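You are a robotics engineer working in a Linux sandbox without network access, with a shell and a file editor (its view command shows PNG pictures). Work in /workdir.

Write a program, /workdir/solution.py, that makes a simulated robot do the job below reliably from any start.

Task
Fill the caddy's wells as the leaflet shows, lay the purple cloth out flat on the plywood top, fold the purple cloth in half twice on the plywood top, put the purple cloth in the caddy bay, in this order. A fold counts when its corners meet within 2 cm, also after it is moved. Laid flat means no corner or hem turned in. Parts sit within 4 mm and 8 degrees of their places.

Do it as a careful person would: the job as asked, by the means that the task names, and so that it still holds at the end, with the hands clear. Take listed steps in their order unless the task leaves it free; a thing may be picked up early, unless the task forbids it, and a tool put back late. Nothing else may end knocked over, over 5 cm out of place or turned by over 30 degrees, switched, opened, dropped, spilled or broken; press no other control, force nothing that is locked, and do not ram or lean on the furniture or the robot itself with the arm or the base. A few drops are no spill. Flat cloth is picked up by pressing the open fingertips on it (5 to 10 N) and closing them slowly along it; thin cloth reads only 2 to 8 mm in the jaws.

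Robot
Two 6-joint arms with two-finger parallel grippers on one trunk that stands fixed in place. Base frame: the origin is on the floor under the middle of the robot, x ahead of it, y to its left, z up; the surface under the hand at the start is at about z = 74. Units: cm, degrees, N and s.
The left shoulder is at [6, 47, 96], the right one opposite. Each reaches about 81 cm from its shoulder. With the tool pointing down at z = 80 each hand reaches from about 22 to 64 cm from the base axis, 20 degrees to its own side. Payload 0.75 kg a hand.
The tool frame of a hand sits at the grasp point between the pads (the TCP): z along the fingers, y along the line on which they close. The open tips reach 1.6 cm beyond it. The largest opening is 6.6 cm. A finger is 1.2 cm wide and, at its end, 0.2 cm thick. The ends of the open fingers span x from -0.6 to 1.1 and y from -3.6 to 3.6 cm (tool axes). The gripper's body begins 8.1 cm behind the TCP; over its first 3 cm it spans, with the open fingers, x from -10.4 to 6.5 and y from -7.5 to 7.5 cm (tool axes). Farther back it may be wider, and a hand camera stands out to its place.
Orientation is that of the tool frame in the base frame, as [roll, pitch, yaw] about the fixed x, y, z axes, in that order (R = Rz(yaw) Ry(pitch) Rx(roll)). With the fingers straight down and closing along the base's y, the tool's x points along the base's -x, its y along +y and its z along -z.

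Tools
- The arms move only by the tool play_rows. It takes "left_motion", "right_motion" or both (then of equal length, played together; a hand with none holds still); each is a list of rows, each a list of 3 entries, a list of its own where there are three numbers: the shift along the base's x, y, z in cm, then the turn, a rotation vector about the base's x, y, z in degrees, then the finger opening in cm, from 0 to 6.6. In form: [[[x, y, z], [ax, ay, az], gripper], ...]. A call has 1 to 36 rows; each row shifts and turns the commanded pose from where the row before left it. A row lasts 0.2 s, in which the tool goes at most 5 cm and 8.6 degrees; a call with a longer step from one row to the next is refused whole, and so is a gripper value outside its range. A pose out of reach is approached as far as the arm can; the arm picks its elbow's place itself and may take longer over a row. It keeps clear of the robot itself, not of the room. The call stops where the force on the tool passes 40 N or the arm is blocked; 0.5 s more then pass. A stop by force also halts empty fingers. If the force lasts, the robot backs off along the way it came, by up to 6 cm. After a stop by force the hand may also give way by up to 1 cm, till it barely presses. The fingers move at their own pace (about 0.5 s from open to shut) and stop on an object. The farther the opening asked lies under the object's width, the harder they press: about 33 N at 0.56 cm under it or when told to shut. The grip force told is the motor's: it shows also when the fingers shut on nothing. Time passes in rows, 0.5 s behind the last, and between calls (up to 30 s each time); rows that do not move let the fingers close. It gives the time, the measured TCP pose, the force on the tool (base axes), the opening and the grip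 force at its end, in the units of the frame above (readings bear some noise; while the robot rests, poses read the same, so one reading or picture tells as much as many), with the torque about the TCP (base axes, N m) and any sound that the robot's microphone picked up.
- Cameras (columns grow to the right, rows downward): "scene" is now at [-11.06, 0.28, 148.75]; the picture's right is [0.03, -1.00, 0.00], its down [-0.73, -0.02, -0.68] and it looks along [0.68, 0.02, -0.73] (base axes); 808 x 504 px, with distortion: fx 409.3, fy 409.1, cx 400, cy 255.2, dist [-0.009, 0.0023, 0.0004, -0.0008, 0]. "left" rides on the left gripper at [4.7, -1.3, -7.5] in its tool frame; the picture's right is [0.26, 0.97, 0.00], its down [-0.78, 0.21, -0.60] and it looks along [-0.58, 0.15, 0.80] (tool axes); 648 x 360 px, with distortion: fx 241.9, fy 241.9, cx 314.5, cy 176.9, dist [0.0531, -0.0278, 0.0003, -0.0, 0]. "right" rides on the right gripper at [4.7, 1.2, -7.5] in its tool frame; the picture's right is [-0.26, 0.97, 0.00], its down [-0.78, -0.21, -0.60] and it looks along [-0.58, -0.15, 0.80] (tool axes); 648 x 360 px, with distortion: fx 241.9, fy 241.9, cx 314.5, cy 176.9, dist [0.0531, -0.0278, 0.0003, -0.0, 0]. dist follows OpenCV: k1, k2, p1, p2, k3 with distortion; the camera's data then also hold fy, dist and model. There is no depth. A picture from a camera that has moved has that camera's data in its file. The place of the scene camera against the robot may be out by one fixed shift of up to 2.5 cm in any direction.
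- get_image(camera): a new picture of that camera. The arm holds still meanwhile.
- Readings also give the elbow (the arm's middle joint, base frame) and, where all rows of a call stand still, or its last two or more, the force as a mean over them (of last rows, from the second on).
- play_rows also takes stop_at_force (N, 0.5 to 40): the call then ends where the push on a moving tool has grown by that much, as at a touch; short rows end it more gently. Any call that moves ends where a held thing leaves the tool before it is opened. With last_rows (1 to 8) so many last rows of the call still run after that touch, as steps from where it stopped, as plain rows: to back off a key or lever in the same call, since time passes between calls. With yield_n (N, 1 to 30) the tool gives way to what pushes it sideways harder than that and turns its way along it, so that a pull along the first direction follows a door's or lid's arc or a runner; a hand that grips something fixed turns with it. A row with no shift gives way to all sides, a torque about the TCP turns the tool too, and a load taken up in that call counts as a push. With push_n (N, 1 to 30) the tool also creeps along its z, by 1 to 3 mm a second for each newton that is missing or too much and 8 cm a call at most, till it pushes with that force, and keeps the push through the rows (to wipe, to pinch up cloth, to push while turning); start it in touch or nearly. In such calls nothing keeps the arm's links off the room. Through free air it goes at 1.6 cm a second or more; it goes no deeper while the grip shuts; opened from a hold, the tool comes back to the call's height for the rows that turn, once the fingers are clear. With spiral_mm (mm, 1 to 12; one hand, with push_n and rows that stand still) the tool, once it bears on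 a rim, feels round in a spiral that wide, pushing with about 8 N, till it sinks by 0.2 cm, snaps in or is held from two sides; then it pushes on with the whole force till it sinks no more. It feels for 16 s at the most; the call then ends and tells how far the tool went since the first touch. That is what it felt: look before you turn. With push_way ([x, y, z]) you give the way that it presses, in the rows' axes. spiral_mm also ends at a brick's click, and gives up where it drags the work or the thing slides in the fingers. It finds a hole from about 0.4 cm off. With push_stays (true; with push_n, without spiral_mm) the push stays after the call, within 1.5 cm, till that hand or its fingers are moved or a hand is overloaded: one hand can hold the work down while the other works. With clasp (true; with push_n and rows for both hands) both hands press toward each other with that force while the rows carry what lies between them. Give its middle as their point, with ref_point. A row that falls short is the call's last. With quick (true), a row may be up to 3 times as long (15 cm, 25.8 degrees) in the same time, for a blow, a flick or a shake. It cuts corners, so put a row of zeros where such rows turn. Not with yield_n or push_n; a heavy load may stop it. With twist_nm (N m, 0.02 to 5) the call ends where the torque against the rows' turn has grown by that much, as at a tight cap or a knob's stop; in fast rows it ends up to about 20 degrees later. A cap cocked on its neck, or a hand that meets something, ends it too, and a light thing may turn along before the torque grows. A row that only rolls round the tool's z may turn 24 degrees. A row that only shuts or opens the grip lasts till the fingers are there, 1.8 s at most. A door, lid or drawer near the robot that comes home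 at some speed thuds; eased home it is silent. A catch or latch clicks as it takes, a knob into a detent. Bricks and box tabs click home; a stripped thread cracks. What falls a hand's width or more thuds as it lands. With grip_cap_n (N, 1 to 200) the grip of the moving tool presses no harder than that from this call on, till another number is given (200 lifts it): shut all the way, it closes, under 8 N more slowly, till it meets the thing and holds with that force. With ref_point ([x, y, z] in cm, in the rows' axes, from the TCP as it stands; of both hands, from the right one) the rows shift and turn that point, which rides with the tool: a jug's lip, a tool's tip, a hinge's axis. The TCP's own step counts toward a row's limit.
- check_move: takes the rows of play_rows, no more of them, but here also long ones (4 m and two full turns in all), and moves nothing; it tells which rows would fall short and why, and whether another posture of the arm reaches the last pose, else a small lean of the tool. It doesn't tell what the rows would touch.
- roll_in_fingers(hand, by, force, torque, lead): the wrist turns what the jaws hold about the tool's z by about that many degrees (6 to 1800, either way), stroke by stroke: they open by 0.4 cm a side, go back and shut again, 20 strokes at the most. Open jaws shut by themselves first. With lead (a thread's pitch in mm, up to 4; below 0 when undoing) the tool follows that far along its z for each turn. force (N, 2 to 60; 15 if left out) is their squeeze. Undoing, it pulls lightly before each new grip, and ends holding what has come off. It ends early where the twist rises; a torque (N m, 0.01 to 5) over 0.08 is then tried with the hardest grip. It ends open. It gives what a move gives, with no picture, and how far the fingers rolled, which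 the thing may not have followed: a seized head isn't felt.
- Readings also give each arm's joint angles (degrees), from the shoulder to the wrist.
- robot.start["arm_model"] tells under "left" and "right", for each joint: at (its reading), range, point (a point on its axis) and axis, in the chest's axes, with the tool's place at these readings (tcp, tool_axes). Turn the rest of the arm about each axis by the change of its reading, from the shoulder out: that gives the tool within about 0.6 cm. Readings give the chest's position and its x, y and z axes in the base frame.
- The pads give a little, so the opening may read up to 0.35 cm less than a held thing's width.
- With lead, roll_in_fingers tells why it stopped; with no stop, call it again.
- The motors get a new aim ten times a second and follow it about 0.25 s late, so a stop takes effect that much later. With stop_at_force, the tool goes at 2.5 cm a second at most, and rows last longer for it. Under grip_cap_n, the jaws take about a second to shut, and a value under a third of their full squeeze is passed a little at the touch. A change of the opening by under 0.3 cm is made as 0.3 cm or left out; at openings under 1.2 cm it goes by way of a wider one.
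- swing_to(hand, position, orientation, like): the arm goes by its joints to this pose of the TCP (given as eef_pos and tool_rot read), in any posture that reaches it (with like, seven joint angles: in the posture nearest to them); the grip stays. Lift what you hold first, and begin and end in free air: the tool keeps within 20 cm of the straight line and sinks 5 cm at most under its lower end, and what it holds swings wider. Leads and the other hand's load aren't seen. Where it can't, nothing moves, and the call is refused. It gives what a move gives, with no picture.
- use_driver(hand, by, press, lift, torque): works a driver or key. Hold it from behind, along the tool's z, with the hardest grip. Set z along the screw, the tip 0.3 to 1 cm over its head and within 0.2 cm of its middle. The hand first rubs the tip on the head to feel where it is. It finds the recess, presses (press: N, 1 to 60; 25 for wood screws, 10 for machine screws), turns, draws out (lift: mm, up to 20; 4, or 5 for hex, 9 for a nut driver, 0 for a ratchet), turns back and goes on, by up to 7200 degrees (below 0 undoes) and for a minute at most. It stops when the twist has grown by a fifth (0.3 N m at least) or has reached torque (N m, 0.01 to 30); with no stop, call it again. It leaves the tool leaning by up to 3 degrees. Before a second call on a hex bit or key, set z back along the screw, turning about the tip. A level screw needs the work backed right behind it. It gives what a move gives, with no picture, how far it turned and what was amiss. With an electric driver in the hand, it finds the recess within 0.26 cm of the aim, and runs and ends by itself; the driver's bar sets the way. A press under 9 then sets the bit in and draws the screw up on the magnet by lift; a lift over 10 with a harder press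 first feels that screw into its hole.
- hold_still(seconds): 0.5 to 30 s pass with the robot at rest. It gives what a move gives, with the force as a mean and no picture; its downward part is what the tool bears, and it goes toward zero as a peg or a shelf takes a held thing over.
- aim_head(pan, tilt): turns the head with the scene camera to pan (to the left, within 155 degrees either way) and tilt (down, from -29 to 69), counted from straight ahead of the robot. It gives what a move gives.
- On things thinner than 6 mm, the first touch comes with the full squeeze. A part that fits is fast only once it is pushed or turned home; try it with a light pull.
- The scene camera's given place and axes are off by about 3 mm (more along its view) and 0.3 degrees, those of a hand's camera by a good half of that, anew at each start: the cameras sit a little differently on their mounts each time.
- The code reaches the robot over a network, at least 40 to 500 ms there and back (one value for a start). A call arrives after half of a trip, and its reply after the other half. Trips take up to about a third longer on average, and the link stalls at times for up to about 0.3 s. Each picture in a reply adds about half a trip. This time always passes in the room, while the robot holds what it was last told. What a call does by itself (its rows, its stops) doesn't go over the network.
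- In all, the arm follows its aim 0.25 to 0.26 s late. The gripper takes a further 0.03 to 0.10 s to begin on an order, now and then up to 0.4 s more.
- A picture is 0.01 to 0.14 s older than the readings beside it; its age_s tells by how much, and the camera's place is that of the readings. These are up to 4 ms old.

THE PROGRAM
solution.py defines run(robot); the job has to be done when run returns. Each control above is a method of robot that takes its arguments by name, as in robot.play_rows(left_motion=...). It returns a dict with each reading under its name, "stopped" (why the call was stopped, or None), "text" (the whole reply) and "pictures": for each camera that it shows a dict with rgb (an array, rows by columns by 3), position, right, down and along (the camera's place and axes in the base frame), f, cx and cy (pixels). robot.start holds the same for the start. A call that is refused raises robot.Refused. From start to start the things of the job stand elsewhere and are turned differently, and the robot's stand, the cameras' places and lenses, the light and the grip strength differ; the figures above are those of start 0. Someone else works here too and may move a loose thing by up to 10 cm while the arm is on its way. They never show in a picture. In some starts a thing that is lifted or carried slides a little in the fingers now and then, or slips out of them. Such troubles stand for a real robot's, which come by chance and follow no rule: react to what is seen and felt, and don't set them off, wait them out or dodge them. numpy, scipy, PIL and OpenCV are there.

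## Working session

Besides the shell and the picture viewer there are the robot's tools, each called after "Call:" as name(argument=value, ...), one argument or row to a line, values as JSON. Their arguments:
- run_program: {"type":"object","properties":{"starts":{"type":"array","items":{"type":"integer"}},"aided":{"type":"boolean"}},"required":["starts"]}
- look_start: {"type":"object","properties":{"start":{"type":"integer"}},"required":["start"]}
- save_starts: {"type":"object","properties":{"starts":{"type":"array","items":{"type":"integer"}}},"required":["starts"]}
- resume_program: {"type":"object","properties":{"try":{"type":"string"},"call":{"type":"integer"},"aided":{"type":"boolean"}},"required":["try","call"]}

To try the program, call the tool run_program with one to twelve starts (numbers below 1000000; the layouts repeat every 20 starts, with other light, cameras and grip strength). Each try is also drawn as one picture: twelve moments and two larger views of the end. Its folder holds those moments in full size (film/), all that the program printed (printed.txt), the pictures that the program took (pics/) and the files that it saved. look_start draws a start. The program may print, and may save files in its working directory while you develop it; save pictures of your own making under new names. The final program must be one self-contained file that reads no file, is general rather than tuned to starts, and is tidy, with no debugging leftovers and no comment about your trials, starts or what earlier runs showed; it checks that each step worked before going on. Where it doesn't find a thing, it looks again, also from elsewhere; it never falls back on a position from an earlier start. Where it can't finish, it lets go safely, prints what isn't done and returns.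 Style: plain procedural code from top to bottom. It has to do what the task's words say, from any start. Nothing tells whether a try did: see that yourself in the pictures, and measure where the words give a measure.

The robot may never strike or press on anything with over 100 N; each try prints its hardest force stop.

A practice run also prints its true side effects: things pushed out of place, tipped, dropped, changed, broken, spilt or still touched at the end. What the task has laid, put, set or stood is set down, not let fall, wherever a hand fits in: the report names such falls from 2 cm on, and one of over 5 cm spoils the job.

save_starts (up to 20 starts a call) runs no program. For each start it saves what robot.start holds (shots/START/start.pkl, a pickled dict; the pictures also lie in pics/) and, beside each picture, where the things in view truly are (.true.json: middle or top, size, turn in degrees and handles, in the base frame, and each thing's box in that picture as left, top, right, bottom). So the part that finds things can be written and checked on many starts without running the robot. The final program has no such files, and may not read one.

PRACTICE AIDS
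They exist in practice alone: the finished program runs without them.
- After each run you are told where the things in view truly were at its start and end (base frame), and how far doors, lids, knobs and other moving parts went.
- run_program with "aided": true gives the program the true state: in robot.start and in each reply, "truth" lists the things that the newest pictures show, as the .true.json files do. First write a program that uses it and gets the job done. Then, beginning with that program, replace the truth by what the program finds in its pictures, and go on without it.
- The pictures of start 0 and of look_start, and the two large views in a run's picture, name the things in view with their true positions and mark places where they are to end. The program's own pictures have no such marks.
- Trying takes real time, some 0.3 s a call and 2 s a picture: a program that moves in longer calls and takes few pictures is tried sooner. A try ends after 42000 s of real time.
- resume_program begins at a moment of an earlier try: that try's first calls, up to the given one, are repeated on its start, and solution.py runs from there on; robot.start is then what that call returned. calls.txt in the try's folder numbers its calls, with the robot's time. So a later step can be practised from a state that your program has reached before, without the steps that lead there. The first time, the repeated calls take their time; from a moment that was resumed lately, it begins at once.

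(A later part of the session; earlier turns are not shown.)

View /workdir/tmp/a.png

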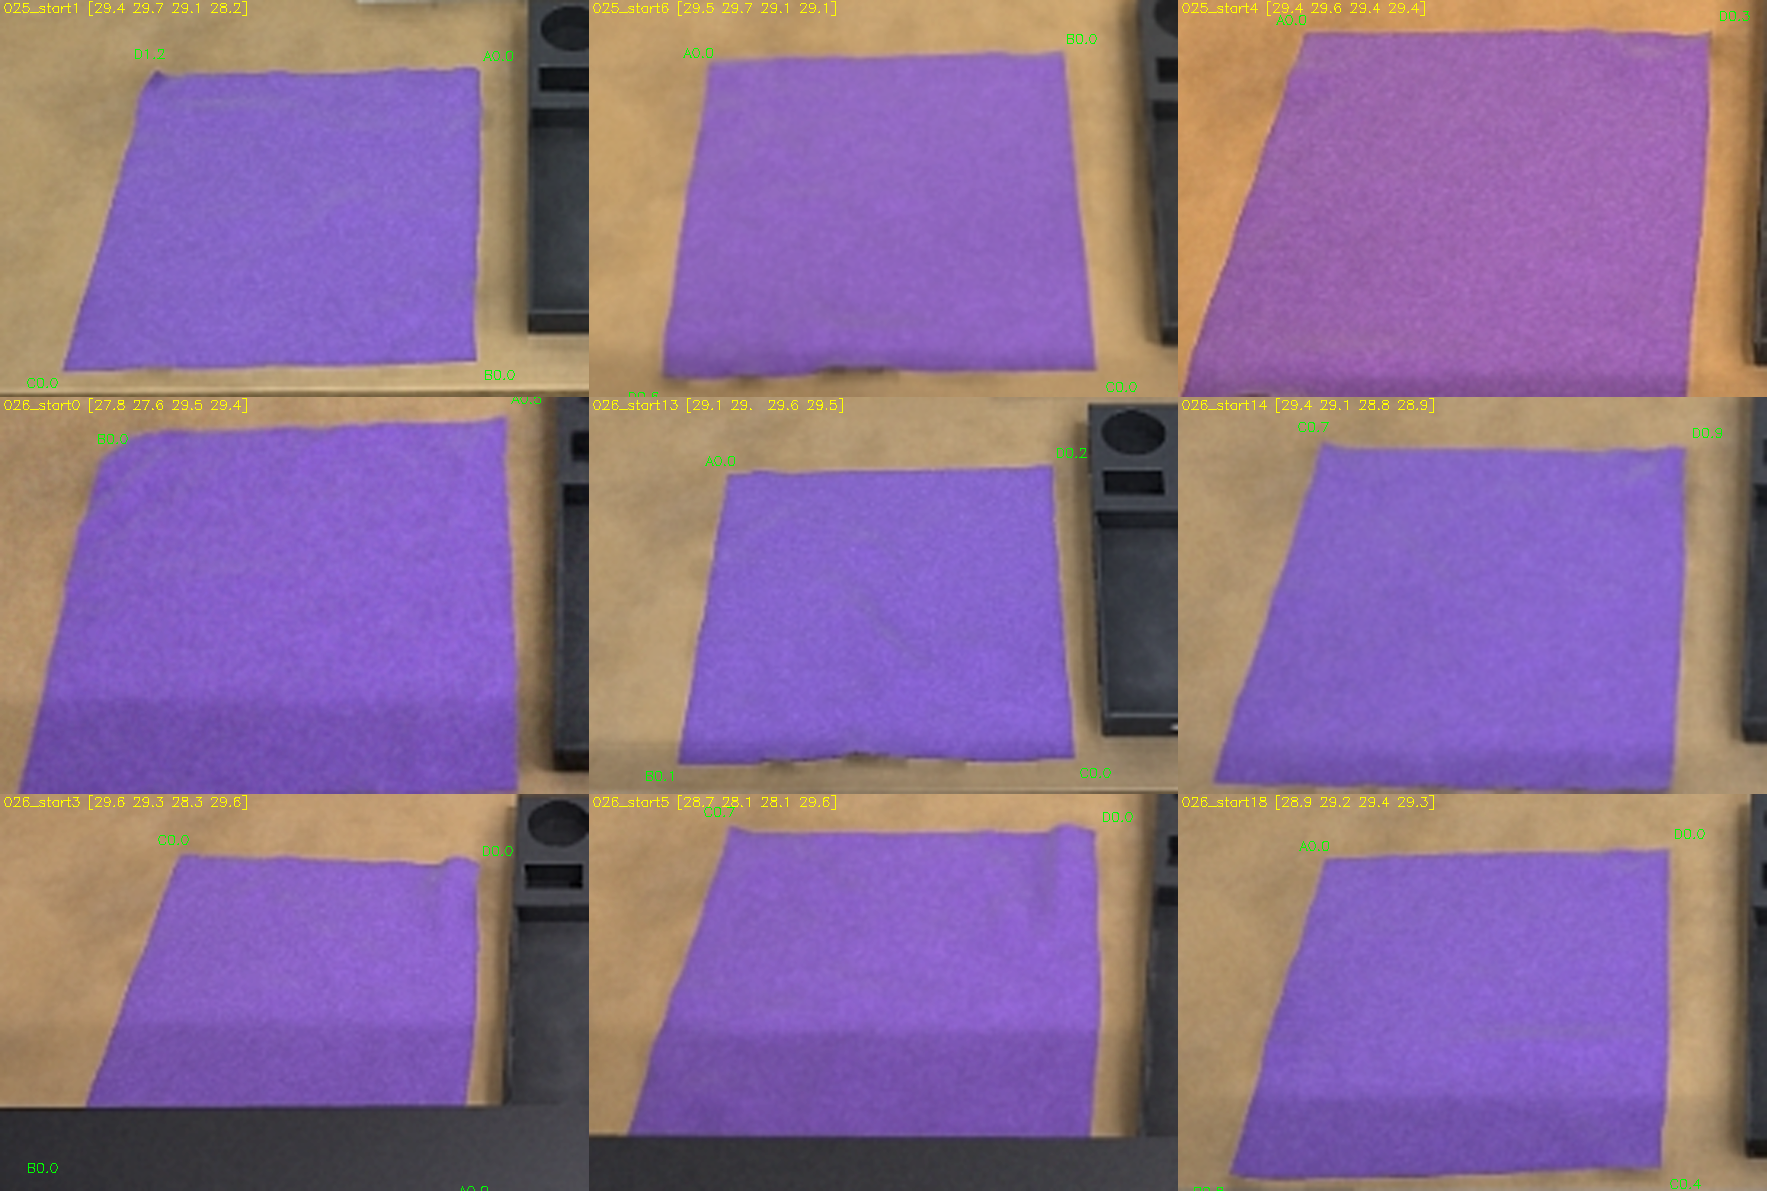

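```bash
cd /workdir && ls && cat mk.sh && wc -l src/*.py
```

```text
__pycache__
capt.py
cv.py
dev0.py
exp_c1.py
exp_c2.py
exp_c3.py
exp_c4.py
exp_c5.py
exp_cal.py
exp_common.py
exp_common2.py
exp_common3.py
exp_common4.py
exp_common5.py
exp_f1.py
exp_f2.py
exp_f3.py
exp_f4.py
exp_f5.py
exp_f6.py
exp_f7.py
exp_f8.py
exp_fine.py
exp_g1.py
exp_i1.py
exp_k1.py
exp_k2.py
exp_k3.py
exp_m1.py
fake.py
fake2.py
fake3.py
fake4.py
fv.py
jobat.py
kv.py
lib0.py
mk.sh
mkres.py
mont.py
pics
pp.py
pv.py
runlib.py
runs
rv.py
sc.py
shots
sm.py
solution.py
src
start0
t1.py
t10.py
t11.py
t12.py
t13.py
t14.py
t15.py
t16.py
t17.py
t18.py
t19.py
t2.py
t20.py
t21.py
t22.py
t23.py
t24.py
t25.py
t26.py
t27.py
t28.py
t29.py
t3.py
t30.py
t31.py
t32.py
t33.py
t34.py
t35.py
t36.py
t37.py
t38.py
t39.py
t4.py
t40.py
t41.py
t42.py
t43.py
t44.py
t45.py
t46.py
t47.py
t5.py
t6.py
t7.py
t8.py
t9.py
tcal.py
tmp
tv.py
txt.py
#!/bin/sh
# mk.sh exp.py : dev build
cd /workdir
cat $(for m in $(cat src/ORDER); do echo src/$m.py; done) src/dev.py "$@" > solution.py && python3 -m py_compile solution.py && wc -l solution.py
   189 src/base.py
   159 src/caddy.py
    76 src/calib.py
   139 src/camera.py
   125 src/clothsee.py
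    47 src/colours.py
   130 src/dev.py
   349 src/fill.py
   230 src/flatten.py
    90 src/fold.py
   102 src/grasp.py
   119 src/items.py
   283 src/motion.py
   205 src/packet.py
   189 src/partsee.py
   146 src/room.py
   126 src/touch.py
  2704 total
```

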